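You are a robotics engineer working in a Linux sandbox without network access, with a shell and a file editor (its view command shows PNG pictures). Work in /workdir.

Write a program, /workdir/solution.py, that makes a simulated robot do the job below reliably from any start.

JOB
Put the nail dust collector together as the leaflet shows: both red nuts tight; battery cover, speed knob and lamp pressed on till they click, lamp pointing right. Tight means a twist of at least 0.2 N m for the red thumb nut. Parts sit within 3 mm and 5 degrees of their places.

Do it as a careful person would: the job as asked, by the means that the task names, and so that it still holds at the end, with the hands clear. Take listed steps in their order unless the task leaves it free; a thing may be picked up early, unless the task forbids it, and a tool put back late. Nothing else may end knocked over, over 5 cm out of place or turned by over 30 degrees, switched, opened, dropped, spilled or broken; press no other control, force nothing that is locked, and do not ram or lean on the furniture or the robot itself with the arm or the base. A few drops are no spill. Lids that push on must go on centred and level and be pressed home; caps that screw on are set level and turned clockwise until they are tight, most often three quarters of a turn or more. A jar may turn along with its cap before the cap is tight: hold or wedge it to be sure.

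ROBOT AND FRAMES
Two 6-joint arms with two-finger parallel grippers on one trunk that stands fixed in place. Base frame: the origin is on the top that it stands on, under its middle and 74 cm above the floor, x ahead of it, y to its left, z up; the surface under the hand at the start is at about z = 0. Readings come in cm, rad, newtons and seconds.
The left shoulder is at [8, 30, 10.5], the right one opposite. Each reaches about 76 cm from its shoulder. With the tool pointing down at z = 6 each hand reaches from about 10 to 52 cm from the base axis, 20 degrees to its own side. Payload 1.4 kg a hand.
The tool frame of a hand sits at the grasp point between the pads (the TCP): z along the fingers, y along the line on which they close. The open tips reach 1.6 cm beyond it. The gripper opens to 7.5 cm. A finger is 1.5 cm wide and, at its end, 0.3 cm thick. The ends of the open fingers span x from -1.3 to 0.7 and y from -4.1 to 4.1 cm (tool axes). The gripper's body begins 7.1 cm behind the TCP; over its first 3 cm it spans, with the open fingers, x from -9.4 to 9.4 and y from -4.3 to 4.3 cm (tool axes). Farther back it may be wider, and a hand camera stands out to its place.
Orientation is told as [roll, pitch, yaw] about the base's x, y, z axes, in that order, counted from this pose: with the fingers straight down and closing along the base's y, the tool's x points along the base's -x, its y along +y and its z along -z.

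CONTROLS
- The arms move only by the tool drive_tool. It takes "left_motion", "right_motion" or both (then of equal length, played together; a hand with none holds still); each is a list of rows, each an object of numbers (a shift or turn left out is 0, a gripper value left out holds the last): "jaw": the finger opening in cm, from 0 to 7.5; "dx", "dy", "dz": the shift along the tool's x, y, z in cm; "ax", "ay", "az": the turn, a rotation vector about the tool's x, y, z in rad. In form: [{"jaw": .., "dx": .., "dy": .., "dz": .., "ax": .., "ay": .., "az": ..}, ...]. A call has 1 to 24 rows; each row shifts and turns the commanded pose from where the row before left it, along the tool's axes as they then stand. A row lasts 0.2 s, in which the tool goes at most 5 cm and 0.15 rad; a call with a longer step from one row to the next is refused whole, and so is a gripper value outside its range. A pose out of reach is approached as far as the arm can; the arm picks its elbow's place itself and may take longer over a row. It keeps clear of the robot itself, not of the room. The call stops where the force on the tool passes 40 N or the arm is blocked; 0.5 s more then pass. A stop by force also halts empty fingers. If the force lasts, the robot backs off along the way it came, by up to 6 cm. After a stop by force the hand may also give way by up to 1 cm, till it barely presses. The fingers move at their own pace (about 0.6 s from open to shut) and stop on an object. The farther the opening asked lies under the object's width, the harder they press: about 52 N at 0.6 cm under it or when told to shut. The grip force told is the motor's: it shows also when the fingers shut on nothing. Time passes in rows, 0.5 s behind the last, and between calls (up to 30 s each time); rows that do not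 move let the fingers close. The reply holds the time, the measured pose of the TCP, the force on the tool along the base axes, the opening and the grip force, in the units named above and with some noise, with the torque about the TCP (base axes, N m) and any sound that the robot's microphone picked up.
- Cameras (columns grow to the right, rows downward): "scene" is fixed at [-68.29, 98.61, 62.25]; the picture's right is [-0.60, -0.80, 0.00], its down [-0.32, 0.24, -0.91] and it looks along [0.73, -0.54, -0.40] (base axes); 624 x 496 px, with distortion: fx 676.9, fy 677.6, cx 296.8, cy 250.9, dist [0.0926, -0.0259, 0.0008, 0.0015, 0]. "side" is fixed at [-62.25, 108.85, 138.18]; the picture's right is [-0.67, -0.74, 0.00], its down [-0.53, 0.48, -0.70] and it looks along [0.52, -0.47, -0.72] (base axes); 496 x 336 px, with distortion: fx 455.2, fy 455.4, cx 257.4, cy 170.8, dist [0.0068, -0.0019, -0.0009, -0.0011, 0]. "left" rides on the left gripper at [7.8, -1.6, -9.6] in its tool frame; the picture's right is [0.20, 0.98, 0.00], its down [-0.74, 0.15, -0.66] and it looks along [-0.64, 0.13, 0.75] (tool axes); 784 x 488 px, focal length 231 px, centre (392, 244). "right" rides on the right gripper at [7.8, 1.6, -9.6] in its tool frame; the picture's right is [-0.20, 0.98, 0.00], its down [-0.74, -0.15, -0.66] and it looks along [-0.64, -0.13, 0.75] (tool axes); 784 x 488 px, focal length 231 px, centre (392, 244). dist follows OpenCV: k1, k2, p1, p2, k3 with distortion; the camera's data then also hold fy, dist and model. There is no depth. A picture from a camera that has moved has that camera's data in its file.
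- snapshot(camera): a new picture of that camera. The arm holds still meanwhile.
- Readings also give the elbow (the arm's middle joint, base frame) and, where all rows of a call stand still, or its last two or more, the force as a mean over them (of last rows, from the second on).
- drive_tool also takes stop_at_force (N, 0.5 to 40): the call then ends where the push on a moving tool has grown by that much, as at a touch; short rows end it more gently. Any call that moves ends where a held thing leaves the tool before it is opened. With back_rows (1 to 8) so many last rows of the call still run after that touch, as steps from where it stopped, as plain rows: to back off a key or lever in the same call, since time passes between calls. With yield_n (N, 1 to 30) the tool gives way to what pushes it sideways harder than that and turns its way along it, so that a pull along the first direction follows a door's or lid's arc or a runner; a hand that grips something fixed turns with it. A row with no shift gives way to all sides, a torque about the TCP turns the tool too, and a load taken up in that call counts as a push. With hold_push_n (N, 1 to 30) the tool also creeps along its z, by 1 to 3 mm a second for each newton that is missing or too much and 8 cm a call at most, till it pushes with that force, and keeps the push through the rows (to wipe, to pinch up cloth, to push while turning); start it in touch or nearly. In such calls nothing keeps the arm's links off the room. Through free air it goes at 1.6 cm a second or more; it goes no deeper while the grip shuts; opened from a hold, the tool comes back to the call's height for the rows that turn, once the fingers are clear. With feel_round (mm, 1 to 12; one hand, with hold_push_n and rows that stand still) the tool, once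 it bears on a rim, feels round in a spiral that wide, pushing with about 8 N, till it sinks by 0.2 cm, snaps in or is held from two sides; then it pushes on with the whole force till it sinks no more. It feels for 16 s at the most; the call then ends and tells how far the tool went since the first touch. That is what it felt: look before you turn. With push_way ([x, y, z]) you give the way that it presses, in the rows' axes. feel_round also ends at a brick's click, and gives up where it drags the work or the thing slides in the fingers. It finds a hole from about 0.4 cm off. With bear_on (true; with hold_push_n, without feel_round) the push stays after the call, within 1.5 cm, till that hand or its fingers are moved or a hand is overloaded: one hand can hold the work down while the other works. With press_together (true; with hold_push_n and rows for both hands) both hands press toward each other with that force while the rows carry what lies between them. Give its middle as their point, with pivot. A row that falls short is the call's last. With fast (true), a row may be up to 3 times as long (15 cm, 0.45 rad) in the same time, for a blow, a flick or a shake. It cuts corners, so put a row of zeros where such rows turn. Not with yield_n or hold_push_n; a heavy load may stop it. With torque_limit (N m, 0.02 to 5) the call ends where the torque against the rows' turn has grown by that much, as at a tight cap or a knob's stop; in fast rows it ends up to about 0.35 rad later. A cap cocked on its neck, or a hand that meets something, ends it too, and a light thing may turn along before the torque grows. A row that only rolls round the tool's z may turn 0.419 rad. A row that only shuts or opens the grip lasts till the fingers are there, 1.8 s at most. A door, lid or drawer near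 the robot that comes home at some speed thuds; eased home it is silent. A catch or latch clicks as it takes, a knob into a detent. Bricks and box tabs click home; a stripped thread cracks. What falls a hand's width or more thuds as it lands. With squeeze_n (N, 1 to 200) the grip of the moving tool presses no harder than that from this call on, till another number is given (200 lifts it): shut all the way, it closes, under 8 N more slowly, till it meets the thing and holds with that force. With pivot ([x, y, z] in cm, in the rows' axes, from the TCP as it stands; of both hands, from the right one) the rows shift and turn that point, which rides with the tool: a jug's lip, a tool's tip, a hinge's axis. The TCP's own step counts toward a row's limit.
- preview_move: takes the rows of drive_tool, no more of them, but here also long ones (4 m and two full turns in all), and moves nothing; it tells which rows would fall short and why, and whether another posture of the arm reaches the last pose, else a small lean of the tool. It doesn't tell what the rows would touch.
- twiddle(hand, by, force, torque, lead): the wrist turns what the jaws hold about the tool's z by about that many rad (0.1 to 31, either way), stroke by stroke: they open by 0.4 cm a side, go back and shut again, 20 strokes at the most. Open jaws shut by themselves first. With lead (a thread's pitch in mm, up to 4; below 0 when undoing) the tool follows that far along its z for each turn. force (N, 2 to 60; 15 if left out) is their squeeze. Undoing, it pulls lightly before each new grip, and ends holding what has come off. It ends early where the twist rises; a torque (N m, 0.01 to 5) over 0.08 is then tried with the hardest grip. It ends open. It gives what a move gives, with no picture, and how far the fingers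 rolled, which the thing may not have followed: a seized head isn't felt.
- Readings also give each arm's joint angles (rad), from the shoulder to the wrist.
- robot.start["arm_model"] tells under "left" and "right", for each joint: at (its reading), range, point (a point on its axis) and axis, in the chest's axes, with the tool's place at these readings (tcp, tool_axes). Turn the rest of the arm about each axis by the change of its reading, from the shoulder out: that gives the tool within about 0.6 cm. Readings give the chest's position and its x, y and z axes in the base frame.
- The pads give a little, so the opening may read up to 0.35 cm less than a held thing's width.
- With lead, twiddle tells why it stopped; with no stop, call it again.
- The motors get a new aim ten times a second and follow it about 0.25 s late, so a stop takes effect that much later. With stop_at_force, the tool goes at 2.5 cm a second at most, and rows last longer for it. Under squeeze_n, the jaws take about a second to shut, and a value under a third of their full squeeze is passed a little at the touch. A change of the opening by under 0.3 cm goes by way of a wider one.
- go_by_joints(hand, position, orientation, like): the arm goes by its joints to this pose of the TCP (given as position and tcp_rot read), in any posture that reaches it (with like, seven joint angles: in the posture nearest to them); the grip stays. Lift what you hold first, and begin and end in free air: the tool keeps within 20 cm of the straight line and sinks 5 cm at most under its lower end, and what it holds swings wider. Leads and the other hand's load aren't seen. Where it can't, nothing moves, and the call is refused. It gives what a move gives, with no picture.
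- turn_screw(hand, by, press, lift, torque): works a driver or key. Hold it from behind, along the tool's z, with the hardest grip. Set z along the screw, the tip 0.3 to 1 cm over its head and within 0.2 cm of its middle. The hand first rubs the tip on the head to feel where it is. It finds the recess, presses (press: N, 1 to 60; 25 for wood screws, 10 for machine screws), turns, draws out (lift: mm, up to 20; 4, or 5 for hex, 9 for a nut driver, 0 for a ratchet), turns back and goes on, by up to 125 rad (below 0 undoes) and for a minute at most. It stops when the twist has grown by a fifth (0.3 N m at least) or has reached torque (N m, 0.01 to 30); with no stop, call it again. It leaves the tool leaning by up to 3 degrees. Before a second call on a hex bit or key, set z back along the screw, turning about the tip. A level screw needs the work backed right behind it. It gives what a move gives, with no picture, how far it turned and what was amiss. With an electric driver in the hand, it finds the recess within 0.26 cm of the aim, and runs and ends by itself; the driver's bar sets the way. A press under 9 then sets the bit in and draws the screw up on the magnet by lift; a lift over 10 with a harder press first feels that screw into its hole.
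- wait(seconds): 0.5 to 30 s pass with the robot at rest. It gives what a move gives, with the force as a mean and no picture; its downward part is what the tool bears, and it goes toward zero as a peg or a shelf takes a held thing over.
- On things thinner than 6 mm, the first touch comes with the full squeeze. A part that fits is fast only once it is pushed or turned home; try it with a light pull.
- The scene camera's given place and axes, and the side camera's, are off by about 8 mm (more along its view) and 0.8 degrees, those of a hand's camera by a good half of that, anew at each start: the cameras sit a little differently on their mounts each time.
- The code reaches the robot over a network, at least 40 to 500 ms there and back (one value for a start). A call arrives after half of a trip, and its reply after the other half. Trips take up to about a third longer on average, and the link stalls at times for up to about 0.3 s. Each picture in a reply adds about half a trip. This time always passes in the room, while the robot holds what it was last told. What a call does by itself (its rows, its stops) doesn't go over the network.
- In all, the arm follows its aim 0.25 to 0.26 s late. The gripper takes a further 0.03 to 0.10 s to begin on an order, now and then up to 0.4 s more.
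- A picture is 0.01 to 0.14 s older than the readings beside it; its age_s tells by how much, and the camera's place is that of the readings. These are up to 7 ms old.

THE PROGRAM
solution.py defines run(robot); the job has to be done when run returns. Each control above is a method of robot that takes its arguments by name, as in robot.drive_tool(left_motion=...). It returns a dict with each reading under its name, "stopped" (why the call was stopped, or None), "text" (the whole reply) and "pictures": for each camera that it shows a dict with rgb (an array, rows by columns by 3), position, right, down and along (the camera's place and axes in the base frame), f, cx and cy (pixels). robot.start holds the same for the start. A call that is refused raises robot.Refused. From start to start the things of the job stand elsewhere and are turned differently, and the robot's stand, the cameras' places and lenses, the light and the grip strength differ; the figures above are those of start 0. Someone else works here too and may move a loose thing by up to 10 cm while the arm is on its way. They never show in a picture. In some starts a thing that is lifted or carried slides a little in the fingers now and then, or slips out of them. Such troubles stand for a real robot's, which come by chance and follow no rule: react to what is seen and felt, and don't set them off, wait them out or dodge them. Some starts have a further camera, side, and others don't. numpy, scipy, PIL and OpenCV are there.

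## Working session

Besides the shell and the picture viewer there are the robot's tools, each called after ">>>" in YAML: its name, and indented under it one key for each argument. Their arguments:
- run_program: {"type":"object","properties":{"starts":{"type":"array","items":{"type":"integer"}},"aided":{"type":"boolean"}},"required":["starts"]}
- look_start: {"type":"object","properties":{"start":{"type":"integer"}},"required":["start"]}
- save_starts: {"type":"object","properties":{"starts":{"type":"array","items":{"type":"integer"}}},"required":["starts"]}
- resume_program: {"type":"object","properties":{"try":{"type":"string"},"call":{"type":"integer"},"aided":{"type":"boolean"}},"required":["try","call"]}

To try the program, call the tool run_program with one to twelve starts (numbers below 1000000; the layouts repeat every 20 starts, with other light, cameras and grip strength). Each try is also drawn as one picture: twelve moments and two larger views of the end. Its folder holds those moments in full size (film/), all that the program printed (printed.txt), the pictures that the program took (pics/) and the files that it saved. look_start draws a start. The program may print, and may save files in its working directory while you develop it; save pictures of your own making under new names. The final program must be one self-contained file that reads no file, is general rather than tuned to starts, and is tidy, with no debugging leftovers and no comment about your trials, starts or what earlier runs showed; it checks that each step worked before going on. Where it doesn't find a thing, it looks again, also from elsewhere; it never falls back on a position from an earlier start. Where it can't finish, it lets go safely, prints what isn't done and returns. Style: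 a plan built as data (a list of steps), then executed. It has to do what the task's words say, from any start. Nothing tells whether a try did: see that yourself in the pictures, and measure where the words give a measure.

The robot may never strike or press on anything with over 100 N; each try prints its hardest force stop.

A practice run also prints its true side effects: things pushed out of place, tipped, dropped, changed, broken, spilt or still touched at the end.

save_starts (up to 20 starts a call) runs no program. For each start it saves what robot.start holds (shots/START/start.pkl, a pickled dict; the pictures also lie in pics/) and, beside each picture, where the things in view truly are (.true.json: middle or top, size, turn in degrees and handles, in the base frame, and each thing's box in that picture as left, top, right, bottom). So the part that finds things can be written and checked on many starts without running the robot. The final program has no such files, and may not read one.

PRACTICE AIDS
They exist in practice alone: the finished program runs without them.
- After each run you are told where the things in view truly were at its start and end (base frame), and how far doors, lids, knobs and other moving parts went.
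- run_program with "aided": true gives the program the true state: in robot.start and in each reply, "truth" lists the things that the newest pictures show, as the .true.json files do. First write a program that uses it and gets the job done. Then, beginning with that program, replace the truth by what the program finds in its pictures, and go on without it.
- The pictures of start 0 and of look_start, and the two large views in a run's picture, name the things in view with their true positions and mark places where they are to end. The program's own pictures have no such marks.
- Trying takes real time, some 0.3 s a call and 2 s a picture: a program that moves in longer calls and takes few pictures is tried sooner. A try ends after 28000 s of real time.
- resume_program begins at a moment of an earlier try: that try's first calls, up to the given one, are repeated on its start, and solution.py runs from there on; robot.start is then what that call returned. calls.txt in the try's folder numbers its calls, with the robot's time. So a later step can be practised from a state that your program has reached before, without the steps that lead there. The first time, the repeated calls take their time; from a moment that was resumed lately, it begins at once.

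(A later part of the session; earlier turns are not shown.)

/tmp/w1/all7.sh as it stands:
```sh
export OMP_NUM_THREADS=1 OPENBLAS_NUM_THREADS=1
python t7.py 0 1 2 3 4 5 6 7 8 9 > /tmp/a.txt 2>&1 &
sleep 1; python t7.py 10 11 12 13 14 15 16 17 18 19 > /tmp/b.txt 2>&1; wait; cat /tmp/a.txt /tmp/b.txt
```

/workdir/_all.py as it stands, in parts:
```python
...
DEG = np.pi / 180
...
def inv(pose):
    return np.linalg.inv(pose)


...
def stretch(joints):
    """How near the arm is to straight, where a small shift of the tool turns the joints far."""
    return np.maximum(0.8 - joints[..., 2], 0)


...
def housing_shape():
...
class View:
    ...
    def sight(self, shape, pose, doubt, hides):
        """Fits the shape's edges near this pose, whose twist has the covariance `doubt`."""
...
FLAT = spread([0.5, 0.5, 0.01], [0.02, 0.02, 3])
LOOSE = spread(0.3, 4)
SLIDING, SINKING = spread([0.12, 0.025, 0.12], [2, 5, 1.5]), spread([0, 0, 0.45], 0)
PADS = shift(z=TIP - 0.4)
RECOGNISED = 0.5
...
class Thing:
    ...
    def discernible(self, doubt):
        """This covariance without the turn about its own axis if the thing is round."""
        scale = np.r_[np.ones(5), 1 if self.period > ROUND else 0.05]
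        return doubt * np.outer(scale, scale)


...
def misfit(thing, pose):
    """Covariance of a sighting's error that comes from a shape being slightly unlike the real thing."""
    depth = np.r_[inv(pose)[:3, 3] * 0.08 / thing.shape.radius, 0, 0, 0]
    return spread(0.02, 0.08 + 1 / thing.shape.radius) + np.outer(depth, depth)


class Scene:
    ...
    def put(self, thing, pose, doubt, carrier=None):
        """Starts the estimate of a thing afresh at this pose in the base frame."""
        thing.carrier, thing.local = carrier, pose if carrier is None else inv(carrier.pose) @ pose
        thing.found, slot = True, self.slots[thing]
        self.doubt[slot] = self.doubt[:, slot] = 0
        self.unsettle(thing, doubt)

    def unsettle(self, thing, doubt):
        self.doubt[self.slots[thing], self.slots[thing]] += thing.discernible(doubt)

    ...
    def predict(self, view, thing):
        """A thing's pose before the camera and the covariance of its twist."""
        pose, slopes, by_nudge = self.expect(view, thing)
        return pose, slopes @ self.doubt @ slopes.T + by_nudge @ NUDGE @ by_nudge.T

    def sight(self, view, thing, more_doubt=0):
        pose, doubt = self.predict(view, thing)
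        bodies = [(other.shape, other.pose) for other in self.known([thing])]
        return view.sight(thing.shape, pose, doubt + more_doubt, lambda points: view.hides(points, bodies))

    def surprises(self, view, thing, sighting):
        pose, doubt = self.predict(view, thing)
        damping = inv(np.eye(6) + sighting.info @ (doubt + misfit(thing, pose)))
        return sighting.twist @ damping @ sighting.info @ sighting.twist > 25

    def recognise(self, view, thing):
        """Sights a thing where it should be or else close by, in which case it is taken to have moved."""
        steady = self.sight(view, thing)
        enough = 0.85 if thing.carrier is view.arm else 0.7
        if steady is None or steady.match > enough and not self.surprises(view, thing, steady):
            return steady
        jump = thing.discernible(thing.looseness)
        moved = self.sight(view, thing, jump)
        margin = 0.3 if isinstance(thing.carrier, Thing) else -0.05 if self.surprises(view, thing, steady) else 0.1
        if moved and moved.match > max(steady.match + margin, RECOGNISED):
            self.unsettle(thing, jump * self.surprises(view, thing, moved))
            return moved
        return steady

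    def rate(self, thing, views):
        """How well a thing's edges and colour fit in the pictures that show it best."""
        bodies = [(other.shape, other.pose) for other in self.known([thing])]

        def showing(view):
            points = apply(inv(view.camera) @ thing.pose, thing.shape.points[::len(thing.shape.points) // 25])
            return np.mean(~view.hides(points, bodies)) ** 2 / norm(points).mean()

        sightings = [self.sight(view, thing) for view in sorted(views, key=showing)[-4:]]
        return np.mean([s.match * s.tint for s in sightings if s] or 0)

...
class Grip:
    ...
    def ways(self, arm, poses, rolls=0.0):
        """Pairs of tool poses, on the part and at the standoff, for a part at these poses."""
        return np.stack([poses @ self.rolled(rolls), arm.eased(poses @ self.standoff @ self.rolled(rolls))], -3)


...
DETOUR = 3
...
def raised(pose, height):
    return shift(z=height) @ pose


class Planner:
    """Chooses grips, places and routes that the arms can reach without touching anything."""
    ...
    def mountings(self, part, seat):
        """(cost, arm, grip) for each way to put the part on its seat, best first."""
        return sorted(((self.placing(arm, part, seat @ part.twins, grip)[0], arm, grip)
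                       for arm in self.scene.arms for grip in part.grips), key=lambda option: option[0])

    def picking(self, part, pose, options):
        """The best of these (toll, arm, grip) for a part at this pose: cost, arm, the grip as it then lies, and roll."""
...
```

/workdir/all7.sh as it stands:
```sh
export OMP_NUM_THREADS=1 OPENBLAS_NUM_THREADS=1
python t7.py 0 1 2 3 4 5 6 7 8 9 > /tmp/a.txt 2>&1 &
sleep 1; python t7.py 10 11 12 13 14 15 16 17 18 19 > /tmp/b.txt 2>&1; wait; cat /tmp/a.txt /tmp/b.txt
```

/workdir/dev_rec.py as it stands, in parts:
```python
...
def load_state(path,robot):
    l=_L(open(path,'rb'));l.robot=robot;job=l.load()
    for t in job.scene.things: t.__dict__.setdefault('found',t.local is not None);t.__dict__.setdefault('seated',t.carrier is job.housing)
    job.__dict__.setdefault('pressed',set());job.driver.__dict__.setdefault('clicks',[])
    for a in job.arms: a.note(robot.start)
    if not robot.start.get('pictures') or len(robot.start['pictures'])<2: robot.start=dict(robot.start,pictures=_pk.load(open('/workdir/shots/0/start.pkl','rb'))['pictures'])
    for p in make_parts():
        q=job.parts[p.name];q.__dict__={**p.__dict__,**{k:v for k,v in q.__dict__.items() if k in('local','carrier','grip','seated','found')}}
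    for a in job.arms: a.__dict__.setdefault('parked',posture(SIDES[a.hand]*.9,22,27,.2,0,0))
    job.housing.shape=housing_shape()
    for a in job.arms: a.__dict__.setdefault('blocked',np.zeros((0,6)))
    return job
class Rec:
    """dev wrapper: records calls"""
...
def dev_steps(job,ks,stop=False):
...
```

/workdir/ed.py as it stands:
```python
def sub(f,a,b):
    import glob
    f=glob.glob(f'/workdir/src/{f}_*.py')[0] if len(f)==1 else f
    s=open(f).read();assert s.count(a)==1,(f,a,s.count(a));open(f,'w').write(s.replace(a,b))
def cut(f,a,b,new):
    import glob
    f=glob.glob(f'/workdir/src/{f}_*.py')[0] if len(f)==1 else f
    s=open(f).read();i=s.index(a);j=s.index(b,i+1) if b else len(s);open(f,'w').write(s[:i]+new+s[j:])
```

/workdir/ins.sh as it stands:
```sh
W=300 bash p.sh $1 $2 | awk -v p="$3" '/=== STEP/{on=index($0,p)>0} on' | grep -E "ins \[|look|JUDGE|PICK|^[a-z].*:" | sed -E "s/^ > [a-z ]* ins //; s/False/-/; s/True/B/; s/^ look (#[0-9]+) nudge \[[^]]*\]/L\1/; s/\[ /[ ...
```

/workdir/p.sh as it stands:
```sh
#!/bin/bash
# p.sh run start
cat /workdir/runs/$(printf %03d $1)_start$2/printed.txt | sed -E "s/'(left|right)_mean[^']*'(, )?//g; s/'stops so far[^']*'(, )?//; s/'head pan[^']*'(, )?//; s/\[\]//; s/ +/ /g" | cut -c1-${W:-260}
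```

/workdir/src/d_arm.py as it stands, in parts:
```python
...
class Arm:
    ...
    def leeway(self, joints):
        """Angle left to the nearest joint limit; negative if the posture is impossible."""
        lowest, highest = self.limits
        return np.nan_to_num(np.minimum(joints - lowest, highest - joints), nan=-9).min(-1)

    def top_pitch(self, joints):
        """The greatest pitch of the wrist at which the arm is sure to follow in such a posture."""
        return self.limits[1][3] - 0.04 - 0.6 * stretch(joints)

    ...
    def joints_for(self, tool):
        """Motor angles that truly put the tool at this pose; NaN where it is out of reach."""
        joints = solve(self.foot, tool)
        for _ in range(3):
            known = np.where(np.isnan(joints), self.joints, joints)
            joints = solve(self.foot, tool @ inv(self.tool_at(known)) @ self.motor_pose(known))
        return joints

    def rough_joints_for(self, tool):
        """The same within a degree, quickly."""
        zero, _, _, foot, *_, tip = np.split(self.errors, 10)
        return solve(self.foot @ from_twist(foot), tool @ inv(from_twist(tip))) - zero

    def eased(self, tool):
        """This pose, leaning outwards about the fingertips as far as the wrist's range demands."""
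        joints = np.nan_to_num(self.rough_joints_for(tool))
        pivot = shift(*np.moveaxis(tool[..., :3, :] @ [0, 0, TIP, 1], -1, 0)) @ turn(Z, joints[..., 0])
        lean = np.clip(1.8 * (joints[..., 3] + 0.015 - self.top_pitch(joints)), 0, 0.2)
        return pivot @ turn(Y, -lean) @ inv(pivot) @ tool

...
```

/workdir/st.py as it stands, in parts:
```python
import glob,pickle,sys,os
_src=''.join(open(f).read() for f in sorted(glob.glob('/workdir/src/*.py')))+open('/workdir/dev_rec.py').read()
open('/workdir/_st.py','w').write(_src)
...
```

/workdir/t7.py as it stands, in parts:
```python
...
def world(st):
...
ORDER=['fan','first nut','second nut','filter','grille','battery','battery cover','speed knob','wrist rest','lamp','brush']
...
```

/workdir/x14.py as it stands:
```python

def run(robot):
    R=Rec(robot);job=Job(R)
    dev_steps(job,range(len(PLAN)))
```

```bash
cd /workdir && cat > e5.py <<'E'
from ed import *
sub('f','[2, 5, 1.5])','[1, 5, 1])')
sub('f','''    def surprises(self, view, thing, sighting):
        pose, doubt = self.predict(view, thing)
        damping = inv(np.eye(6) + sighting.info @ (doubt + misfit(thing, pose)))
        return sighting.twist @ damping @ sighting.info @ sighting.twist > 25
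''','''    def surprise(self, view, thing, sighting, more_doubt=0):
        """How far a sighting lies from what was expected; 1 stands for five standard deviations."""
        pose, doubt = self.predict(view, thing)
        damping = inv(np.eye(6) + sighting.info @ (doubt + more_doubt + misfit(thing, pose)))
        return sighting.twist @ damping @ sighting.info @ sighting.twist / 25
''')
cut('f','''        if steady is None or steady.match > enough''','''    def rate(self''','''        if steady is None or steady.match > enough and self.surprise(view, thing, steady) < 1:
            return steady
        jump = thing.discernible(thing.looseness)
        moved = self.sight(view, thing, jump)
        if moved is None or moved.match <= RECOGNISED:
            return steady
        margin = 0.3 if isinstance(thing.carrier, Thing) else -0.05 if self.surprise(view, thing, steady) > 1 else 0.1
        if thing.carrier is view.arm:
            margin += 0.35 * self.surprise(view, thing, moved, jump)
        if moved.match < steady.match + margin:
            return steady
        self.unsettle(thing, jump * (self.surprise(view, thing, moved) > 1))
        return moved

''')
E
python e5.py; grep -n "surprises" src/*.py; python t45.py 30 31 | sed -E "s/\[ /[/g; s/0\././g; s/  +/ /g" | sort -k2,2 -s | awk '{n=NF; a=$(n-5);b=$(n-4);c=$(n-2); g=b-a-0.014*c; if (g>-0.05 && b>.5) print $0, (g>0.1?"ACC":"maybe")}'; cat t7.py
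```

```text
55 battery 529 [-.02 .01 -.11] [-.03 -.02 -.06] [-2 -6 -1] .61 .87 chi 7 err .15>.36 ACC
64 battery 614 [.10 .01 .25] [.10 .00 .28] [-1 -3 -1] .71 .90 chi 7 err .25>.48 maybe
75 battery 543 [-.03 .02 -.08] [.05 -.00 -.17] [0 -6 0] .70 .80 chi 2 err .11>.47 maybe
76 battery 585 [-.01 -.05 .38] [-.01 -.02 .42] [0 -4 0] .49 .77 chi 3 err .49>.40 ACC
55 cover 548 [.15 -.00 .30] [.13 -.01 .34] [0 -1 0] .85 .83 chi 1 err .27>.14 maybe
56 cover 378 [.15 -.01 .50] [.11 .01 .57] [1 -2 0] .24 .82 chi 2 err 1.08>.60 ACC
53 filter 428 [.07 -.02 .12] [.08 -.02 .11] [-1 -6 0] .37 .75 chi 2 err 1.37>1.32 ACC
67 filter 381 [.28 -.01 .49] [.29 -.02 .48] [-1 -27 -1] .10 .93 chi 35 err 6.32>6.39 ACC
66 filter 406 [.02 -.02 .60] [.01 -.02 .62] [0 -1 0] .49 .85 chi 3 err 2.47>1.89 ACC
72 grille 458 [.02 -.12 -.37] [-.02 -.08 -.35] [-3 0 0] .58 .83 chi 10 err .45>.79 ACC
72 grille 469 [.02 -.08 .35] [-.06 -.06 .39] [2 0 0] .53 .93 chi 25 err .80>.44 maybe
60 knob 569 [-.12 -.09 .16] [-.18 -.04 .26] [0 -1 0] .54 .88 chi 5 err .19>.32 ACC
71 nut 81 [.13 .02 .50] [-.05 -.02 .78] [0 2 0] .15 .80 chi 3 err .75>.28 ACC
50 rest 554 [.18 -.01 .64] [.27 -.00 .62] [0 0 0] .73 .85 chi 3 err 1.09>.48 maybe
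55 rest 604 [-.38 .06 .50] [.11 .06 .31] [1 -2 0] .54 .59 chi 5 err .54>1.05 maybe
55 rest 609 [-.27 .20 -.26] [.05 -.06 -.00] [-1 -1 0] .58 .60 chi 4 err .99>1.17 maybe
60 rest 602 [.19 -.00 .37] [.18 -.00 .38] [0 0 0] .89 .90 chi 1 err .79>.42 maybe
60 rest 623 [.18 .03 .92] [.13 .05 .97] [1 0 0] .30 .55 chi 10 err 2.05>1.16 ACC
62 rest 571 [-.06 -.04 .03] [-.07 .00 .04] [-1 0 0] .90 .90 chi 1 err .38>.33 maybe
72 rest 635 [-.33 .11 -.22] [-.11 .12 -.20] [1 1 0] .59 .76 chi 14 err .14>.41 maybe
75 rest 640 [-.08 .17 -.12] [-.17 .08 .26] [1 4 1] .27 .55 chi 10 err .58>.64 ACC
75 rest 713 [-.04 .16 -.34] [-.02 .07 -.16] [1 4 1] .30 .51 chi 8 err .51>.65 maybe
75 rest 718 [.13 .18 -.38] [-.01 .11 -.33] [2 1 1] .39 .55 chi 13 err .61>1.04 maybe
75 rest 811 [.10 .18 -.46] [.01 .10 -.25] [2 2 1] .47 .67 chi 11 err .77>1.15 maybe
75 rest 894 [.20 .07 -.22] [.23 .10 -.45] [1 -3 1] .41 .58 chi 13 err .84>.94 maybe
75 rest 905 [.15 .22 -.43] [-.04 .14 -.33] [3 2 1] .36 .69 chi 22 err .98>1.45 maybe
75 rest 1137 [.05 -.01 -.26] [-.09 -.01 -.21] [ 1 12 0] .10 .53 chi 11 err 2.24>2.50 ACC
from dev import *
def world(st):
    S=pickle.load(open(f'shots/{st}/start.pkl','rb'));it=[]
    for f in glob.glob(f'shots/{st}/pics/*.true.json'): it+=json.load(open(f))['things']
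    arms=[Arm(h,S) for h in SIDES];parts=make_parts();H=Thing('housing',housing_shape());Lf=Thing('leaflet',leaflet_shape());sc=Scene(arms,[H,Lf]+parts);tr=truths(it)
    if st==0: tr.append(('knob',shift(30.1,5.4)))
    if st in(10,13,19): tr.append(('leaflet',shift(60,-22)@turn(Z,-np.pi/2)))
    for k,P in tr: sc.put([t for t in sc.things if t.name.split()[-1]==k and t.local is None][0],P,FLAT)
    for a in arms: a.joints=a.aim=a.parked
    if os.environ.get('ERR'):
        E=pickle.load(open('errs.pkl','rb'));g=np.random.default_rng([st,int(os.environ['ERR'])])
        for a in arms: a.errors=E[g.integers(len(E))]
        print('  zero',[a.errors[3:6]/DEG for a in arms])
    return sc,arms,H,parts
ORDER=['fan','first nut','second nut','filter','grille','battery','battery cover','speed knob','wrist rest','lamp','brush']
if __name__=='__main__':
  for st in map(int,sys.argv[1:]):
    sc,arms,H,parts=world(st);pl=Planner(sc);out=[];t=time.time();parts={p.name:p for p in parts}
    def go(a,T):
        j=a.joints_for(T)
        for o in arms:
            if o is not a and o.aim is not o.parked: pl.route(o,o.parked);o.aim=o.joints=o.parked
        pl.route(a,j);a.joints=a.aim=j
    def jump(a,T): a.joints=a.aim=a.joints_for(T);assert a.leeway(a.joints)>0,'jump'
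    for n in ORDER:
        p=parts[n];seat=H.pose@p.seat;txt=n.split()[-1][:3]+' '
        try:
            M=pl.mountings(p,seat);best=M[0][0];O=[(min(c,best+DETOUR),a,g) for c,a,g in M]
            for k in range(3):
                c,a,g,r=pl.picking(p,p.pose,O);assert a,'nopick %.1f'%best;txt+=f"{a.hand[0]}{g.tilt/DEG:.0f}"+(f"/{r/DEG:.0f}" if r else '')+'L'*(g.width!=p.grips[0].width)+(f"w{np.arctan2(-g.pose[0,1],g.pose[1,1])/DEG:.0f}" if n=='lamp' else '')+(f"({c:.0f})" if c>6.5 else '')
                W=g.ways(a,p.pose,r);a.gap=g.opening(WIDE);go(a,W[1]);jump(a,W[0]);a.gap=g.width;jump(a,a.eased(raised(a.pose,2)));sc.put(p,a.pose@inv(g.pose),FLAT,a);p.grip=g
                c,P=pl.placing(a,p,seat@p.twins,g)
                if c<best+DETOUR+1: break
                P=pl.resting_place(a,p,M);go(a,raised(P,HOVER)@g.pose);sc.put(p,P,FLAT);a.gap=g.opening(NARROW);jump(a,g.ways(a,P)[1]);txt+='~'
            else: raise Trouble('loop')
            go(a,raised(P,p.travel+HOVER)@g.pose);jump(a,P@g.pose);txt+=f" {c:.1f}"
            sc.put(p,P,FLAT,H);a.gap=g.opening(NARROW);jump(a,g.ways(a,P)[1])
            if 'nut' in n: txt+=f" S{max(len(pl.stroke(a,p,seat)) for a in arms)*6-6}"
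            if n[-4:] in('lamp','over','knob'): c,a,g,r=pl.picking(p,P,[(6*g.tilt,a,g) for _,a,g in M]);txt+=f" P{g.tilt/DEG:.0f}" if a else ' NOPRESS'
        except (Trouble,AssertionError) as e:
            txt+=' !!'+str(e).upper();sc.put(p,seat,FLAT,H)
            for a in arms: a.joints=a.aim=a.parked
        out.append(txt)
    print(st,round(time.time()-t),'|'.join(out),flush=True)
```

```bash
cd /workdir && cat > t49.py <<'E'
from t7 import *
sc,arms,H,parts=world(2);pl=Planner(sc);parts={p.name:p for p in parts}
for n in ORDER[:8]: sc.put(parts[n],H.pose@parts[n].seat,FLAT,H)
p=parts['wrist rest'];seat=H.pose@p.seat
M=pl.mountings(p,seat);best=M[0][0];O=[(min(c,best+DETOUR),a,g) for c,a,g in M]
print([(round(c,1),a.hand[0],round(g.tilt/DEG)) for c,a,g in M[:8]],p.pose[:3,3])
c,a,g,r=pl.picking(p,p.pose,O);W=g.ways(a,p.pose,r);print(c,a.limits)
for T in (W[0],W[1],raised(W[0],.3),raised(W[0],2),a.eased(raised(W[0],2))):
    j=a.joints_for(T);print(j,a.rough_joints_for(T),a.leeway(j))
E
ERR=3 python t49.py; sed -n 140,152p src/d_arm.py; grep -n -A4 "def leeway" src/d_arm.py
```

```text
  zero [array([ 0.01, -2.18,  0.16]), array([-3.07,  1.36,  0.69])]
[(np.float64(1.6), 'l', 14), (np.float64(1.6), 'l', 7), (np.float64(1.8), 'l', 21), (np.float64(1.9), 'l', 28), (np.float64(2.0), 'l', 0), (np.float64(2.1), 'r', 7), (np.float64(2.1), 'l', 34), (np.float64(2.2), 'r', 16)] [ 57.10 -49.10   0.00]
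7.404289315357638 (array([-2.58, -1.53,  0.47, -1.48, -1.53, -2.06]), array([ 2.57,  2.05,  3.05,  1.53,  1.51,  2.05]))
[-0.54  1.18  0.59  1.27 -0.58  1.55] [-0.54  1.16  0.66  1.23 -0.58  1.55] 0.11541290515913744
[-0.54  0.90  1.01  0.92 -0.58  1.55] [-0.54  0.89  1.05  0.91 -0.58  1.55] 0.49935132564666995
[-0.54  1.18  0.57  1.28 -0.58  1.55] [-0.54  1.16  0.64  1.24 -0.58  1.55] 0.10033085798330282
[-0.54  1.20  0.46  1.37 -0.58  1.55] [-0.54  1.17  0.56  1.32 -0.58  1.55] -0.013626147723885762
[-0.54  1.20  0.46  1.37 -0.58  1.55] [-0.54  1.17  0.56  1.32 -0.58  1.55] -0.013626147723876436
    def joints_for(self, tool):
        """Motor angles that truly put the tool at this pose; NaN where it is out of reach."""
        joints = solve(self.foot, tool)
        for _ in range(3):
            known = np.where(np.isnan(joints), self.joints, joints)
            joints = solve(self.foot, tool @ inv(self.tool_at(known)) @ self.motor_pose(known))
        return joints

    def rough_joints_for(self, tool):
        """The same within a degree, quickly."""
        zero, _, _, foot, *_, tip = np.split(self.errors, 10)
        return solve(self.foot @ from_twist(foot), tool @ inv(from_twist(tip))) - zero

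113:    def leeway(self, joints):
114-        """Angle left to the nearest joint limit; negative if the posture is impossible."""
115-        lowest, highest = self.limits
116-        return np.nan_to_num(np.minimum(joints - lowest, highest - joints), nan=-9).min(-1)
117-
```

```bash
cd /workdir && python - <<'E'
from ed import *
sub('d','''        """This pose, leaning outwards about the fingertips as far as the wrist's range demands."""''','''        """This pose, leaning outwards about the fingertips as far as the range of the wrist and the elbow demands."""''')
sub('d','''        lean = np.clip(1.8 * (joints[..., 3] + 0.015 - self.top_pitch(joints)), 0, 0.2)''','''        lean = np.maximum(1.8 * (joints[..., 3] + 0.015 - self.top_pitch(joints)), stretch(joints) - 0.15).clip(0, 0.2)''')
E
ERR=3 python t49.py | tail -2; sed -n 153,158p src/d_arm.py; sed -i 's/pl=Planner(sc);out=\[\]/pl=Planner(sc);pl.footholds+=[x.pose[1,3] for x in sc.known()];out=[]/' t7.py; ERR=4 bash all7.sh | grep -v zero | grep -E "!!|NOPRESS|Error|\([0-9][0-9]\)" | cut -c1-220; grep -v zero /tmp/a.txt /tmp/b.txt | wc -l
```

```text
[-0.46   nan   nan   nan -0.30  1.58] [-0.46  1.16  0.46  1.40 -0.29  1.58] -9.0
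[-0.46  0.84  1.09  0.87 -0.29  1.58] [-0.46  0.83  1.13  0.86 -0.29  1.58] 0.4699254040424612
    def eased(self, tool):
        """This pose, leaning outwards about the fingertips as far as the range of the wrist and the elbow demands."""
        joints = np.nan_to_num(self.rough_joints_for(tool))
        pivot = shift(*np.moveaxis(tool[..., :3, :] @ [0, 0, TIP, 1], -1, 0)) @ turn(Z, joints[..., 0])
        lean = np.maximum(1.8 * (joints[..., 3] + 0.015 - self.top_pitch(joints)), stretch(joints) - 0.15).clip(0, 0.2)
        return pivot @ turn(Y, -lean) @ inv(pivot) @ tool
13 75 fan r0 0.7|nut r0 0.9 S102|nut r32/-6(18)~r0 0.9 S144|fil r0 0.9|gri l34 2.1|bat r0 1.7|cov r0 1.6 P0|kno r0 1.2 P0|res r21 2.3|lam r32w135(7)~l28w-0 1.8 P0|bru r0 1.9
20
```

```bash
cd /workdir && cat x13.py; python - <<'E'
from ed import *
sub('/workdir/dev_rec.py','''    job.housing.shape=housing_shape()
''','''    job.housing.shape=housing_shape();job.planner.__dict__.setdefault('footholds',[-36,42])
''')
E
for r in "031_start75" "030_start55" "030_start64" "031_start66" "030_start56" "031_start78"; do echo $r $(grep "STATE s11" runs/$r/printed.txt); done; grep "STATE s2 " runs/031_start65/printed.txt
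```

```text
ATTEMPTS=2
def run(robot):
    R=Rec(robot);job=load_state('/workdir/runs/026_start10/s12.pkl',R);R.n=248
    for p in job.scene.carried(job.housing): job.scene.unsettle(p,spread(.1,1))
    dev_steps(job,[11,12,13,14])
031_start75 STATE s11 call 606
030_start55 STATE s11 call 583
030_start64 STATE s11 call 693
031_start66 STATE s11 call 567
030_start56 STATE s11 call 423
031_start78 STATE s11 call 519
STATE s2 call 68
```

```bash
cd /workdir && cat > x13.py <<'E'

def run(robot):
    R=Rec(robot);job=load_state('/workdir/runs/031_start75/s11.pkl',R);R.n=606
    dev_steps(job,[11,12,13,14,15])
E
cat src/*.py dev_rec.py x13.py > solution.py
```

```text
(no output)
```

>>> resume_program:
  try: "031_start75"
  call: 606
  aided: true

```text
start 75: the program ran to its end; ended at 1156 s after 110 calls; force stops 0; side effects: none; picture: runs/032_start75/film.png
truly, at the start (base frame, cm): dust collector housing middle [26.1, 5.3, 4.8], turned 163.0 degrees; fan unit middle [18.7, -43.9, 2.0], turned -132.0 degrees; pleated filter middle [24.3, 37.6, 1.3], turned 174.0 degrees; metal grille middle [48.3, 30.8, 0.9], turned -174.0 degrees; battery pack middle [16.5, -23.4, 1.2], turned -142.0 degrees; dust brush middle [40.0, -16.6, 3.4], turned -159.0 degrees; wrist rest middle [56.5, -33.7, 1.7], turned -172.0 degrees; red thumb nut middle [35.2, -22.5, 0.8], turned 73.0 degrees; red thumb nut middle [46.7, -20.7, 0.8], turned 103.0 degrees; battery cover middle [38.7, -35.0, 0.9], turned -100.0 degrees; speed knob middle [32.0, -28.5, 0.9], turned -119.0 degrees; clip-on lamp middle [58.3, -49.4, 4.9], turned -61.0 degrees; dust collector leaflet middle [62.4, -2.2, 13.3], turned -87.0 degrees
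truly, at the end (base frame, cm): dust collector housing middle [26.0, 5.3, 4.8], turned 163.0 degrees; fan unit middle [26.7, 7.7, 2.9], turned 163.0 degrees; pleated filter middle [26.7, 7.7, 6.5], turned 163.0 degrees; metal grille middle [26.7, 7.8, 8.8], turned 163.0 degrees; battery pack middle [40.0, 3.6, 8.7], turned -17.0 degrees; dust brush middle [11.4, 4.5, 10.9], turned -70.0 degrees; wrist rest middle [23.9, -1.5, 10.2], turned 163.0 degrees; red thumb nut middle [21.0, 9.5, 4.1], turned -18.0 degrees; red thumb nut middle [32.5, 5.9, 4.1], turned -141.0 degrees; battery cover middle [39.9, 3.7, 9.4], turned -17.0 degrees; speed knob middle [14.4, 14.6, 9.5], turned -31.0 degrees; clip-on lamp middle [36.0, -3.6, 13.5], turned 163.0 degrees
                                                                                                                                                                                                                                                                                                                                                                                                                                                                                                                                                                                                                                                                                                                                                                                                                                                                                                                                                                                                                                                                                                                                                                                                                                                                                                                                                                                                                                                                                                                                                                                                                                                                                                 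                                                                                                                                                                                                                                                                                                                                                                                                                                                                                                                                                                                                                                                                                                                                                                                                                                                                                        
ALL OK []
```

```bash
cd /workdir && bash ins.sh 32 75 "place wrist rest" | cut -c1-150; python lk.py 32 75 $(bash ins.sh 32 75 "place wrist rest" | grep -o "^L#[0-9]*" | cut -c3- | sed -n '4p;6p' | paste -sd,) 1
```

```text
 > wrist rest PICK right 7 0 4.74 
L#609 rest .93/.76/473
L#611 rest .86/.77/701[.06 -.00 .00 -.00 .00 .04]
L#613 rest .77/.51/745
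L#618 rest .77/.69/685[-.00 .02 .03 .11 .25 .01]
L#620 housing .97/.88/594 rest .89/.73/666[.00 -.06 -.11 .15 -.20 -.10]
L#622 housing .99/.91/883 rest .61/.92/667[-.03 -.00 .00 .22 -.07 -.09]
[.01 .03 1.45 -.29] [-.04 -.00] [.00 .00 .00] .1 - T[.12 .03] z1.46 y0 t1
[.00 .02 1.12 -.32] [-.04 -.00] [-.02 -.01 .16] .07 - T[.02 -.00] z1.06 y0 t1
[-.03 -.02 .66 .03] [-.04 -.00] [-.05 -.03 .34] .07 - T[.02 -.00] z.66 y0 t1
[-.04 .00 .17 .04] [-.04 -.00] [-.06 -.01 .32] .07 - T[.02 -.00] z.16 y0 t1
[-.08 -.03 -.10 .08] [-.04 -.00] [-.06 -.01 .30] .07 - T[.02 -.00] z-.04 y0 t1
L#629 housing .98/.94/844 rest .59/.89/594[.02 .01 .01 .05 -.33 .08]
[-.09 -.02 -.11 .13] [-.04 -.00] [-.06 -.01 .30] .07 B T[.02 -.00] z-.04 y0 t0
L#633 housing .97/.89/658 rest .74/.87/652[-.08 .34 -.19 -.71 -.71 .07]
 > wrist rest JUDGE [.07 -.35 -.19 .71 .71 .09] -.03 B T[.02 -.00] z-.04 y0 t0
```

View /workdir/v/a.png

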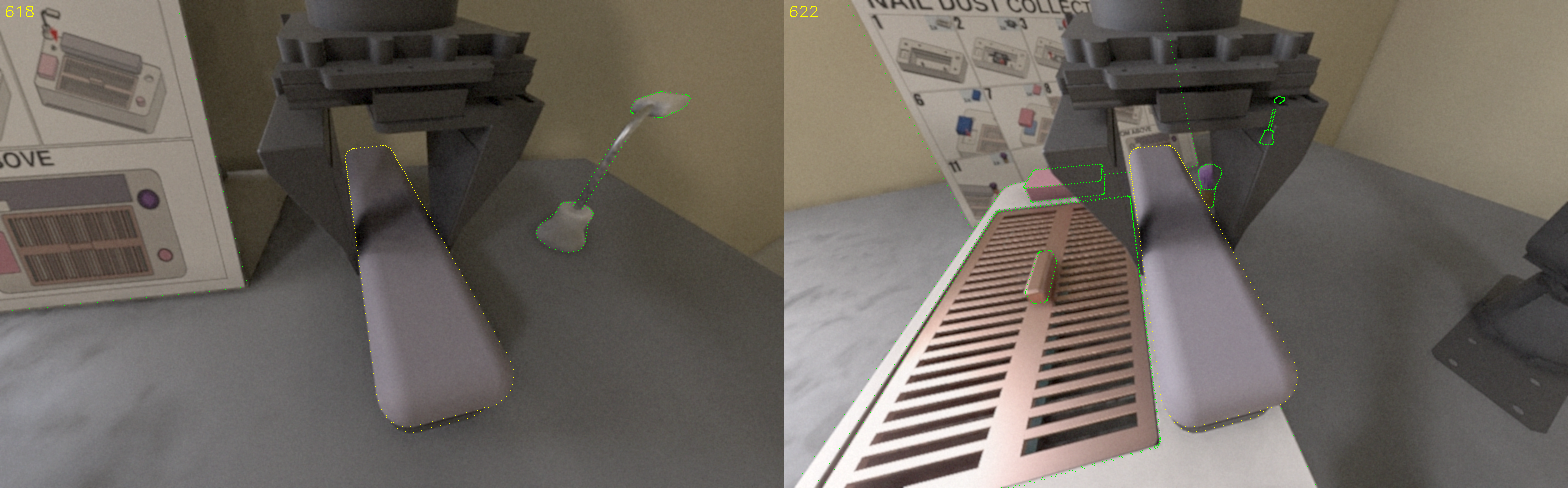

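```bash
cd /workdir && cat src/*.py dev_rec.py x14.py > solution.py && cp -r src src_bak33
```

```text
(no output)
```

>>> run_program:
  starts: [65,56,72,78,80,82,84,87,90,93,97,99]
  aided: true

```text
start 65: the program ran to its end; ended at 1334 s after 728 calls; force stops 0; side effects: none; picture: runs/033_start65/film.png
truly, at the start (base frame, cm): dust collector housing middle [35.1, 19.6, 4.8], turned -88.0 degrees; fan unit middle [18.8, -7.6, 2.0], turned -141.0 degrees; pleated filter middle [17.9, 50.6, 1.3], turned -18.0 degrees; metal grille middle [45.2, 60.5, 0.9], turned -63.0 degrees; battery pack middle [17.0, -19.9, 1.2], turned -75.0 degrees; dust brush middle [13.2, 11.1, 3.4], turned 12.0 degrees; wrist rest middle [48.3, -11.1, 1.7], turned -92.0 degrees; red thumb nut middle [62.8, -14.1, 0.8], turned -16.0 degrees; red thumb nut middle [49.1, 16.8, 0.8], turned -140.0 degrees; battery cover middle [34.5, -8.1, 0.9], turned -102.0 degrees; speed knob middle [41.2, -1.0, 0.9], turned -29.0 degrees; clip-on lamp middle [39.2, -29.8, 4.9], turned -158.0 degrees; dust collector leaflet middle [62.2, 14.3, 13.3], turned -90.0 degrees
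truly, at the end (base frame, cm): dust collector housing middle [35.1, 19.7, 4.8], turned -88.0 degrees; fan unit middle [32.6, 19.7, 2.9], turned -88.0 degrees; pleated filter middle [32.6, 19.7, 6.5], turned -88.0 degrees; metal grille middle [32.6, 19.7, 8.8], turned -88.0 degrees; battery pack middle [32.1, 33.4, 8.7], turned 92.0 degrees; dust brush middle [40.4, 6.1, 10.9], turned 14.0 degrees; wrist rest middle [42.2, 19.9, 10.2], turned 92.0 degrees; red thumb nut middle [32.4, 25.6, 4.1], turned 76.0 degrees; battery cover middle [32.1, 33.4, 9.4], turned -88.0 degrees; speed knob middle [30.0, 5.8, 9.5], turned 3.0 degrees; clip-on lamp middle [40.3, 32.0, 13.5], turned -88.0 degrees
                                                                                                                                                                                                                                                                                                                                                                                                                                                                                                                                                                                                                                                                                                                                                                                                                                                                                                                                                                                                                                                                                                                                                                                                                                                                                                                                                                                                                                                                                                                                                                                                                                                                                                                                                               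                                                                                                                                                                                                                                                                                                                                                                                                                                                                                                                                                                                                                                                                                                                                                                                                                          
ALL OK []

start 56: the program ran to its end; ended at 1237 s after 704 calls; force stops 0; side effects: none; picture: runs/033_start56/film.png
truly, at the start (base frame, cm): dust collector housing middle [32.5, 21.5, 4.8], turned -90.0 degrees; fan unit middle [30.4, -4.9, 2.0], turned -88.0 degrees; pleated filter middle [19.0, 51.2, 1.3], turned 36.0 degrees; metal grille middle [45.2, 54.8, 0.9], turned -93.0 degrees; battery pack middle [19.5, -24.3, 1.2], turned -81.0 degrees; dust brush middle [16.0, -11.1, 3.4], turned 101.0 degrees; wrist rest middle [57.2, -17.8, 1.7], turned -61.0 degrees; red thumb nut middle [25.1, -18.0, 0.8], turned -164.0 degrees; red thumb nut middle [47.0, 10.7, 0.8], turned -150.0 degrees; battery cover middle [43.6, -18.4, 0.9], turned -54.0 degrees; speed knob middle [41.4, -4.6, 0.9], turned 86.0 degrees; clip-on lamp middle [28.8, -30.5, 4.9], turned -27.0 degrees; dust collector leaflet middle [62.1, 20.0, 13.3], turned -90.0 degrees
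truly, at the end (base frame, cm): dust collector housing middle [32.4, 21.5, 4.8], turned -90.0 degrees; fan unit middle [29.9, 21.4, 2.9], turned -90.0 degrees; pleated filter middle [29.9, 21.5, 6.5], turned -91.0 degrees; metal grille middle [30.0, 21.5, 8.8], turned 90.0 degrees; battery pack middle [30.0, 35.3, 8.7], turned 90.0 degrees; dust brush middle [37.4, 7.8, 10.9], turned 116.0 degrees; wrist rest middle [39.7, 21.5, 10.2], turned 90.0 degrees; red thumb nut middle [29.9, 27.5, 4.1], turned 119.0 degrees; battery cover middle [29.9, 35.3, 9.4], turned -90.0 degrees; speed knob middle [26.9, 7.7, 9.5], turned 176.0 degrees; clip-on lamp middle [38.0, 33.6, 13.5], turned -90.0 degrees; sealed white polish bottle middle [-17.4, -46.3, 2.9], turned -158.0 degrees; sealed teal polish bottle middle [-17.4, -39.3, 3.6], turned -169.0 degrees
                                                                                                                                                                                                                                                                                                                                                                                                                                                                                                                                                                                                                                                                                                                                                                                                                                                                                                                                                                                                                                                                                                                                                                                                                                                                                                                                                                                                                                                                                                                                                                                                 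                                                                                                                                                                                                                                                                                                                                                                                                                                                                                                                                                                                                                                                                                                                                                                                                                                                                                                                                                                                        
ALL OK []

start 72: the program ran to its end; ended at 1030 s after 630 calls; force stops 0; side effects: none; picture: runs/033_start72/film.png
truly, at the start (base frame, cm): dust collector housing middle [25.7, -5.4, 4.8], turned -161.0 degrees; fan unit middle [20.4, -34.6, 2.0], turned 92.0 degrees; pleated filter middle [26.8, 24.5, 1.3], turned 50.0 degrees; metal grille middle [53.4, 28.9, 0.9], turned -170.0 degrees; battery pack middle [39.7, -63.5, 1.2], turned 22.0 degrees; dust brush middle [11.6, -46.2, 3.4], turned -118.0 degrees; wrist rest middle [45.7, -44.5, 1.7], turned -3.0 degrees; red thumb nut middle [52.6, -54.4, 0.8], turned -69.0 degrees; red thumb nut middle [35.2, -31.5, 0.8], turned 10.0 degrees; battery cover middle [20.7, -49.8, 0.9], turned 0.0 degrees; speed knob middle [29.3, -39.8, 0.9],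 turned -110.0 degrees; clip-on lamp middle [27.5, -59.3, 4.9], turned -70.0 degrees; dust collector leaflet middle [61.1, -11.1, 13.3], turned -88.0 degrees
truly, at the end (base frame, cm): dust collector housing middle [25.7, -5.4, 4.8], turned -161.0 degrees; fan unit middle [25.0, -3.0, 2.9], turned -161.0 degrees; pleated filter middle [24.8, -3.1, 6.5], turned -161.0 degrees; metal grille middle [24.8, -3.0, 8.8], turned -161.0 degrees; battery pack middle [38.0, 1.5, 8.7], turned -162.0 degrees; dust brush middle [14.3, -14.5, 10.9], turned 21.0 degrees; wrist rest middle [28.0, -12.2, 10.2], turned 19.0 degrees; red thumb nut middle [19.2, -5.0, 4.1], turned 163.0 degrees; red thumb nut middle [30.6, -1.1, 4.1], turned 109.0 degrees; battery cover middle [38.0, 1.4, 9.4], turned 19.0 degrees; speed knob middle [10.9, -4.7, 9.5], turned -17.0 degrees; clip-on lamp middle [39.0, -6.8, 13.5], turned -161.0 degrees; folded purple t-shirt middle [26.6, 82.3, 0.9], turned -91.0 degrees; sealed red polish bottle middle [-17.4, -62.3, 3.6], turned -180.0 degrees
                                                                                                                                                                                                                                                                                                                                                                                                                                                                                                                                                                                                                                                                                                                                                                                                                                                                                                                                                                                                                                                                                                                                                                                                                                                                                                                                                                      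                                                                                                                                                                                                                                                                                                                                                                                                                                                                                                                                                                                                                                                                                                                                                                                                                                                                                                                                                                                                                                                                                                                                                                                                                   
ALL OK []

start 78: the program ran to its end; ended at 1038 s after 636 calls; force stops 0; side effects: none; picture: runs/033_start78/film.png
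truly, at the start (base frame, cm): dust collector housing middle [27.5, 0.3, 4.8], turned 160.0 degrees; fan unit middle [19.6, -27.4, 2.0], turned -104.0 degrees; pleated filter middle [24.8, 26.8, 1.3], turned -163.0 degrees; metal grille middle [51.2, 34.0, 0.9], turned -8.0 degrees; battery pack middle [17.0, -42.9, 1.2], turned 100.0 degrees; dust brush middle [33.6, -26.0, 3.4], turned -28.0 degrees; wrist rest middle [59.0, -36.7, 1.7], turned -121.0 degrees; red thumb nut middle [34.9, -48.0, 0.8], turned -50.0 degrees; red thumb nut middle [45.7, -23.2, 0.8], turned -1.0 degrees; battery cover middle [43.0, -39.7, 0.9], turned 100.0 degrees; speed knob middle [30.2, -35.9, 0.9], turned 21.0 degrees; clip-on lamp middle [44.0, -53.7, 4.9], turned -99.0 degrees; dust collector leaflet middle [61.5, -0.3, 13.3], turned -93.0 degrees; sealed red polish bottle middle [-17.4, -52.3, 3.6], turned -180.0 degrees; sealed teal polish bottle middle [-17.4, -59.3, 3.6], turned -169.0 degrees
truly, at the end (base frame, cm): dust collector housing middle [27.5, 0.2, 4.8], turned 160.0 degrees; fan unit middle [28.5, 2.5, 2.9], turned -20.0 degrees; pleated filter middle [28.4, 2.5, 6.5], turned 160.0 degrees; metal grille middle [28.4, 2.5, 8.8], turned -20.0 degrees; battery pack middle [41.3, -2.3, 8.7], turned 159.0 degrees; dust brush middle [12.9, 0.2, 10.9], turned 72.0 degrees; wrist rest middle [25.1, -6.6, 10.2], turned 160.0 degrees; red thumb nut middle [22.8, 4.6, 4.1], turned 14.0 degrees; red thumb nut middle [34.0, 0.5, 4.1], turned 69.0 degrees; battery cover middle [41.4, -2.2, 9.4], turned 160.0 degrees; speed knob middle [16.5, 10.1, 9.5], turned -133.0 degrees; clip-on lamp middle [37.0, -9.2, 13.5], turned 160.0 degrees; sealed red polish bottle middle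 [-17.4, -52.3, 3.6], turned -180.0 degrees; sealed teal polish bottle middle [-17.4, -59.3, 3.6], turned -169.0 degrees
                                                                                                                                                                                                                                                                                                                                                                                                                                                                                                                                                                                                                                                                                                                                                                                                                                                                                                                                                                                                                                                                                                                                                                                                                                                                                                                                                                                                                                                                                                                                                                                                                                                                                                                                                                                                                                                                                                                                                                                                                                                                                                                                                                                                                                                                                                                                                                       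                                                                                                                                                                                                                  
ALL OK []

start 80: the program ran to its end; ended at 1247 s after 704 calls; force stops 0; side effects: none; picture: runs/033_start80/film.png
truly, at the start (base frame, cm): dust collector housing middle [29.5, 27.4, 4.8], turned 85.0 degrees; fan unit middle [16.3, 0.2, 2.0], turned 140.0 degrees; pleated filter middle [19.4, 57.0, 1.3], turned -152.0 degrees; metal grille middle [49.1, 60.6, 0.9], turned 158.0 degrees; battery pack middle [39.6, -6.0, 1.2], turned -130.0 degrees; dust brush middle [7.6, -14.9, 3.4], turned -162.0 degrees; wrist rest middle [58.2, -13.6, 1.7], turned -165.0 degrees; red thumb nut middle [38.5, -33.2, 0.8], turned 54.0 degrees; red thumb nut middle [28.1, -22.3, 0.8], turned 95.0 degrees; battery cover middle [38.4, -16.9, 0.9], turned -79.0 degrees; clip-on lamp middle [24.9, -14.6, 4.9], turned -42.0 degrees; dust collector leaflet middle [57.6, 19.5, 13.3], turned -82.0 degrees
truly, at the end (base frame, cm): dust collector housing middle [29.6, 27.6, 4.8], turned 85.0 degrees; fan unit middle [32.1, 27.3, 2.9], turned -95.0 degrees; pleated filter middle [32.1, 27.3, 6.5], turned -95.0 degrees; metal grille middle [32.1, 27.2, 8.8], turned 85.0 degrees; battery pack middle [30.8, 13.6, 8.7], turned -95.0 degrees; dust brush middle [25.8, 41.8, 10.9], turned -16.0 degrees; wrist rest middle [22.4, 28.1, 10.2], turned -95.0 degrees; red thumb nut middle [31.6, 21.4, 4.1], turned 140.0 degrees; red thumb nut middle [32.6, 33.3, 4.1], turned -118.0 degrees; battery cover middle [30.9, 13.6, 9.4], turned 85.0 degrees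; speed knob middle [36.2, 40.8, 9.5], turned -110.0 degrees; clip-on lamp middle [23.0, 15.9, 13.5], turned 85.0 degrees; sealed white polish bottle middle [-17.4, -46.3, 2.9], turned -158.0 degrees; sealed teal polish bottle middle [-17.4, -39.3, 3.6], turned -169.0 degrees
                                                                                                                                                                                                                                                                                                                                                                                                                                                                                                                                                                                                                                                                                                                                                                                                                                                                                                                                                                                                                                                                                                                                                                                                                                                                                                                                                                                                                                                                                                                                                                                                                                                                                                                                                                                                                                                                                                                                                                                                                                                                                                                                                                                                           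                                                                                                                                                                                                                                                                                                                                                                              
ALL OK []

start 82: the program ran to its end; ended at 1398 s after 702 calls; force stops 0; side effects: none; picture: runs/033_start82/film.png
truly, at the start (base frame, cm): dust collector housing middle [26.1, -6.3, 4.8], turned -16.0 degrees; fan unit middle [28.6, -32.7, 2.0], turned -88.0 degrees; pleated filter middle [24.2, 27.0, 1.3], turned -96.0 degrees; metal grille middle [55.3, 27.9, 0.9], turned -150.0 degrees; battery pack middle [11.5, -50.5, 1.2], turned 26.0 degrees; dust brush middle [30.7, -65.5, 3.4], turned 46.0 degrees; wrist rest middle [57.1, -49.1, 1.7], turned -114.0 degrees; red thumb nut middle [21.0, -53.5, 0.8], turned -26.0 degrees; red thumb nut middle [17.9, -39.2, 0.8], turned -109.0 degrees; battery cover middle [36.8, -47.0, 0.9], turned -93.0 degrees; speed knob middle [39.1, -34.7, 0.9], turned 18.0 degrees; clip-on lamp middle [28.7, -49.2, 4.9], turned 96.0 degrees; sealed red polish bottle middle [-17.4, -62.3, 3.6], turned -180.0 degrees; sealed teal polish bottle middle [-17.4, -69.3, 3.6], turned -169.0 degrees; dust collector leaflet middle [59.0, -10.2, 13.3], turned -94.0 degrees; sealed white polish bottle middle [-17.4, -76.3, 2.9], turned -158.0 degrees
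truly, at the end (base frame, cm): dust collector housing middle [26.0, -6.4, 4.8], turned -17.0 degrees; fan unit middle [25.3, -8.8, 2.9], turned -17.0 degrees; pleated filter middle [25.3, -8.6, 6.5], turned -17.0 degrees; metal grille middle [25.3, -8.8, 8.8], turned 163.0 degrees; dust brush middle [40.6, -5.5, 10.9], turned 120.0 degrees; wrist rest middle [28.1, 0.5, 10.2], turned 163.0 degrees; red thumb nut middle [19.6, -7.0, 4.1], turned 62.0 degrees; red thumb nut middle [31.1, -10.5, 4.1], turned -22.0 degrees; battery cover middle [12.1, -4.8, 9.4], turned -17.0 degrees; speed knob middle [37.7, -15.6, 9.5], turned 45.0 degrees; clip-on lamp middle [16.0, 2.5, 13.5], turned -16.0 degrees; folded purple t-shirt middle [26.6, 82.3, 0.9], turned -91.0 degrees; sealed red polish bottle middle [-17.4, -62.3, 3.6], turned -180.0 degrees
                                                                                                                                                                                                                                                                                                                                                                                                                                                                                                                                                                                                                                                                                                                                                                                                                                                                                                                                                                                                                                                                                                                                                                                                                                                                                                                                                                                                                                                                                                                                                                                                      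                                                                                                                                                                                                                                                                                                                                                                                                                                                                                                                                                                                                                                                                                                                                                                                                                                                                                                                                                                                   
ALL OK []

start 84: the program ran to its end; ended at 1209 s after 777 calls; force stops 0; side effects: none; picture: runs/033_start84/film.png
truly, at the start (base frame, cm): dust collector housing middle [33.1, 23.5, 4.8], turned 4.0 degrees; fan unit middle [11.2, -12.9, 2.0], turned 172.0 degrees; pleated filter middle [26.7, 50.5, 1.3], turned -130.0 degrees; metal grille middle [54.2, 47.5, 0.9], turned 169.0 degrees; battery pack middle [33.5, -30.1, 1.2], turned 80.0 degrees; dust brush middle [16.0, 3.4, 3.4], turned 139.0 degrees; wrist rest middle [34.6, 3.5, 1.7], turned 24.0 degrees; red thumb nut middle [13.0, -33.4, 0.8], turned 3.0 degrees; red thumb nut middle [32.8, -16.8, 0.8], turned -66.0 degrees; battery cover middle [44.8, -33.4, 0.9], turned -144.0 degrees; speed knob middle [44.4, -25.4, 0.9], turned 152.0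 degrees; clip-on lamp middle [28.1, -40.5, 4.9], turned -174.0 degrees; dust collector leaflet middle [61.9, 7.2, 13.3], turned -90.0 degrees
truly, at the end (base frame, cm): dust collector housing middle [33.0, 23.4, 4.8], turned 4.0 degrees; fan unit middle [33.2, 20.8, 2.9], turned 4.0 degrees; pleated filter middle [33.2, 20.9, 6.5], turned -176.0 degrees; metal grille middle [33.3, 20.8, 8.8], turned -176.0 degrees; battery pack middle [19.5, 20.0, 8.7], turned -176.0 degrees; dust brush middle [46.3, 29.3, 10.9], turned -157.0 degrees; wrist rest middle [32.5, 30.6, 10.2], turned 4.0 degrees; red thumb nut middle [39.2, 21.3, 4.1], turned 7.0 degrees; red thumb nut middle [27.2, 20.5, 4.1], turned -16.0 degrees; battery cover middle [19.4, 20.0, 9.4], turned 4.0 degrees; speed knob middle [47.1, 18.8, 9.5], turned -84.0 degrees; clip-on lamp middle [20.5, 28.2, 13.5], turned 4.0 degrees
                                                                                                                                                                                                                                                                                                                                                                                                                                                                                                                                                                                                                                                                                                                                                                                                                                                                                                                                                                                                                                                                                                                                                                                                                                                                                                                                                                                                                                                                                                                                                  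                                                                                                                                                                                                                                                                                                                                                                                                                                                                                                                                                                                                                                                                                                                                                                                                                                                                                                                                                                                                                                       
ALL OK []

start 87: the program ran to its end; ended at 1474 s after 785 calls; force stops 0; side effects: none; picture: runs/033_start87/film.png
truly, at the start (base frame, cm): dust collector housing middle [32.9, 24.5, 4.8], turned -91.0 degrees; fan unit middle [21.8, -2.3, 2.0], turned -109.0 degrees; pleated filter middle [8.7, 48.3, 1.3], turned 66.0 degrees; metal grille middle [46.7, 60.7, 0.9], turned 155.0 degrees; battery pack middle [16.7, -28.7, 1.2], turned 104.0 degrees; dust brush middle [37.7, 2.3, 3.4], turned -22.0 degrees; wrist rest middle [60.3, -15.9, 1.7], turned 82.0 degrees; red thumb nut middle [36.8, -20.4, 0.8], turned -114.0 degrees; red thumb nut middle [16.3, 16.4, 0.8], turned -109.0 degrees; battery cover middle [37.7, -12.9, 0.9], turned -114.0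 degrees; speed knob middle [39.0, -3.6, 0.9], turned -73.0 degrees; clip-on lamp middle [28.1, -17.6, 4.9], turned 82.0 degrees; dust collector leaflet middle [60.5, 23.2, 13.3], turned -83.0 degrees
truly, at the end (base frame, cm): dust collector housing middle [32.8, 24.5, 4.8], turned -91.0 degrees; fan unit middle [30.3, 24.5, 2.9], turned -91.0 degrees; pleated filter middle [30.3, 24.5, 6.5], turned -91.0 degrees; metal grille middle [30.4, 24.5, 8.8], turned 89.0 degrees; battery pack middle [30.6, 38.4, 8.7], turned 89.0 degrees; dust brush middle [37.6, 10.6, 10.9], turned 7.0 degrees; wrist rest middle [40.1, 24.4, 10.2], turned 89.0 degrees; red thumb nut middle [30.5, 30.6, 4.1], turned -9.0 degrees; red thumb nut middle [30.2, 18.6, 4.1], turned -65.0 degrees; battery cover middle [30.7, 38.4, 9.4], turned -91.0 degrees; speed knob middle [27.0, 10.9, 9.5], turned -132.0 degrees; clip-on lamp middle [38.7, 36.5, 13.5], turned -91.0 degrees; sealed white polish bottle middle [-17.4, -46.3, 2.9], turned -158.0 degrees; sealed teal polish bottle middle [-17.4, -39.3, 3.6], turned -169.0 degrees
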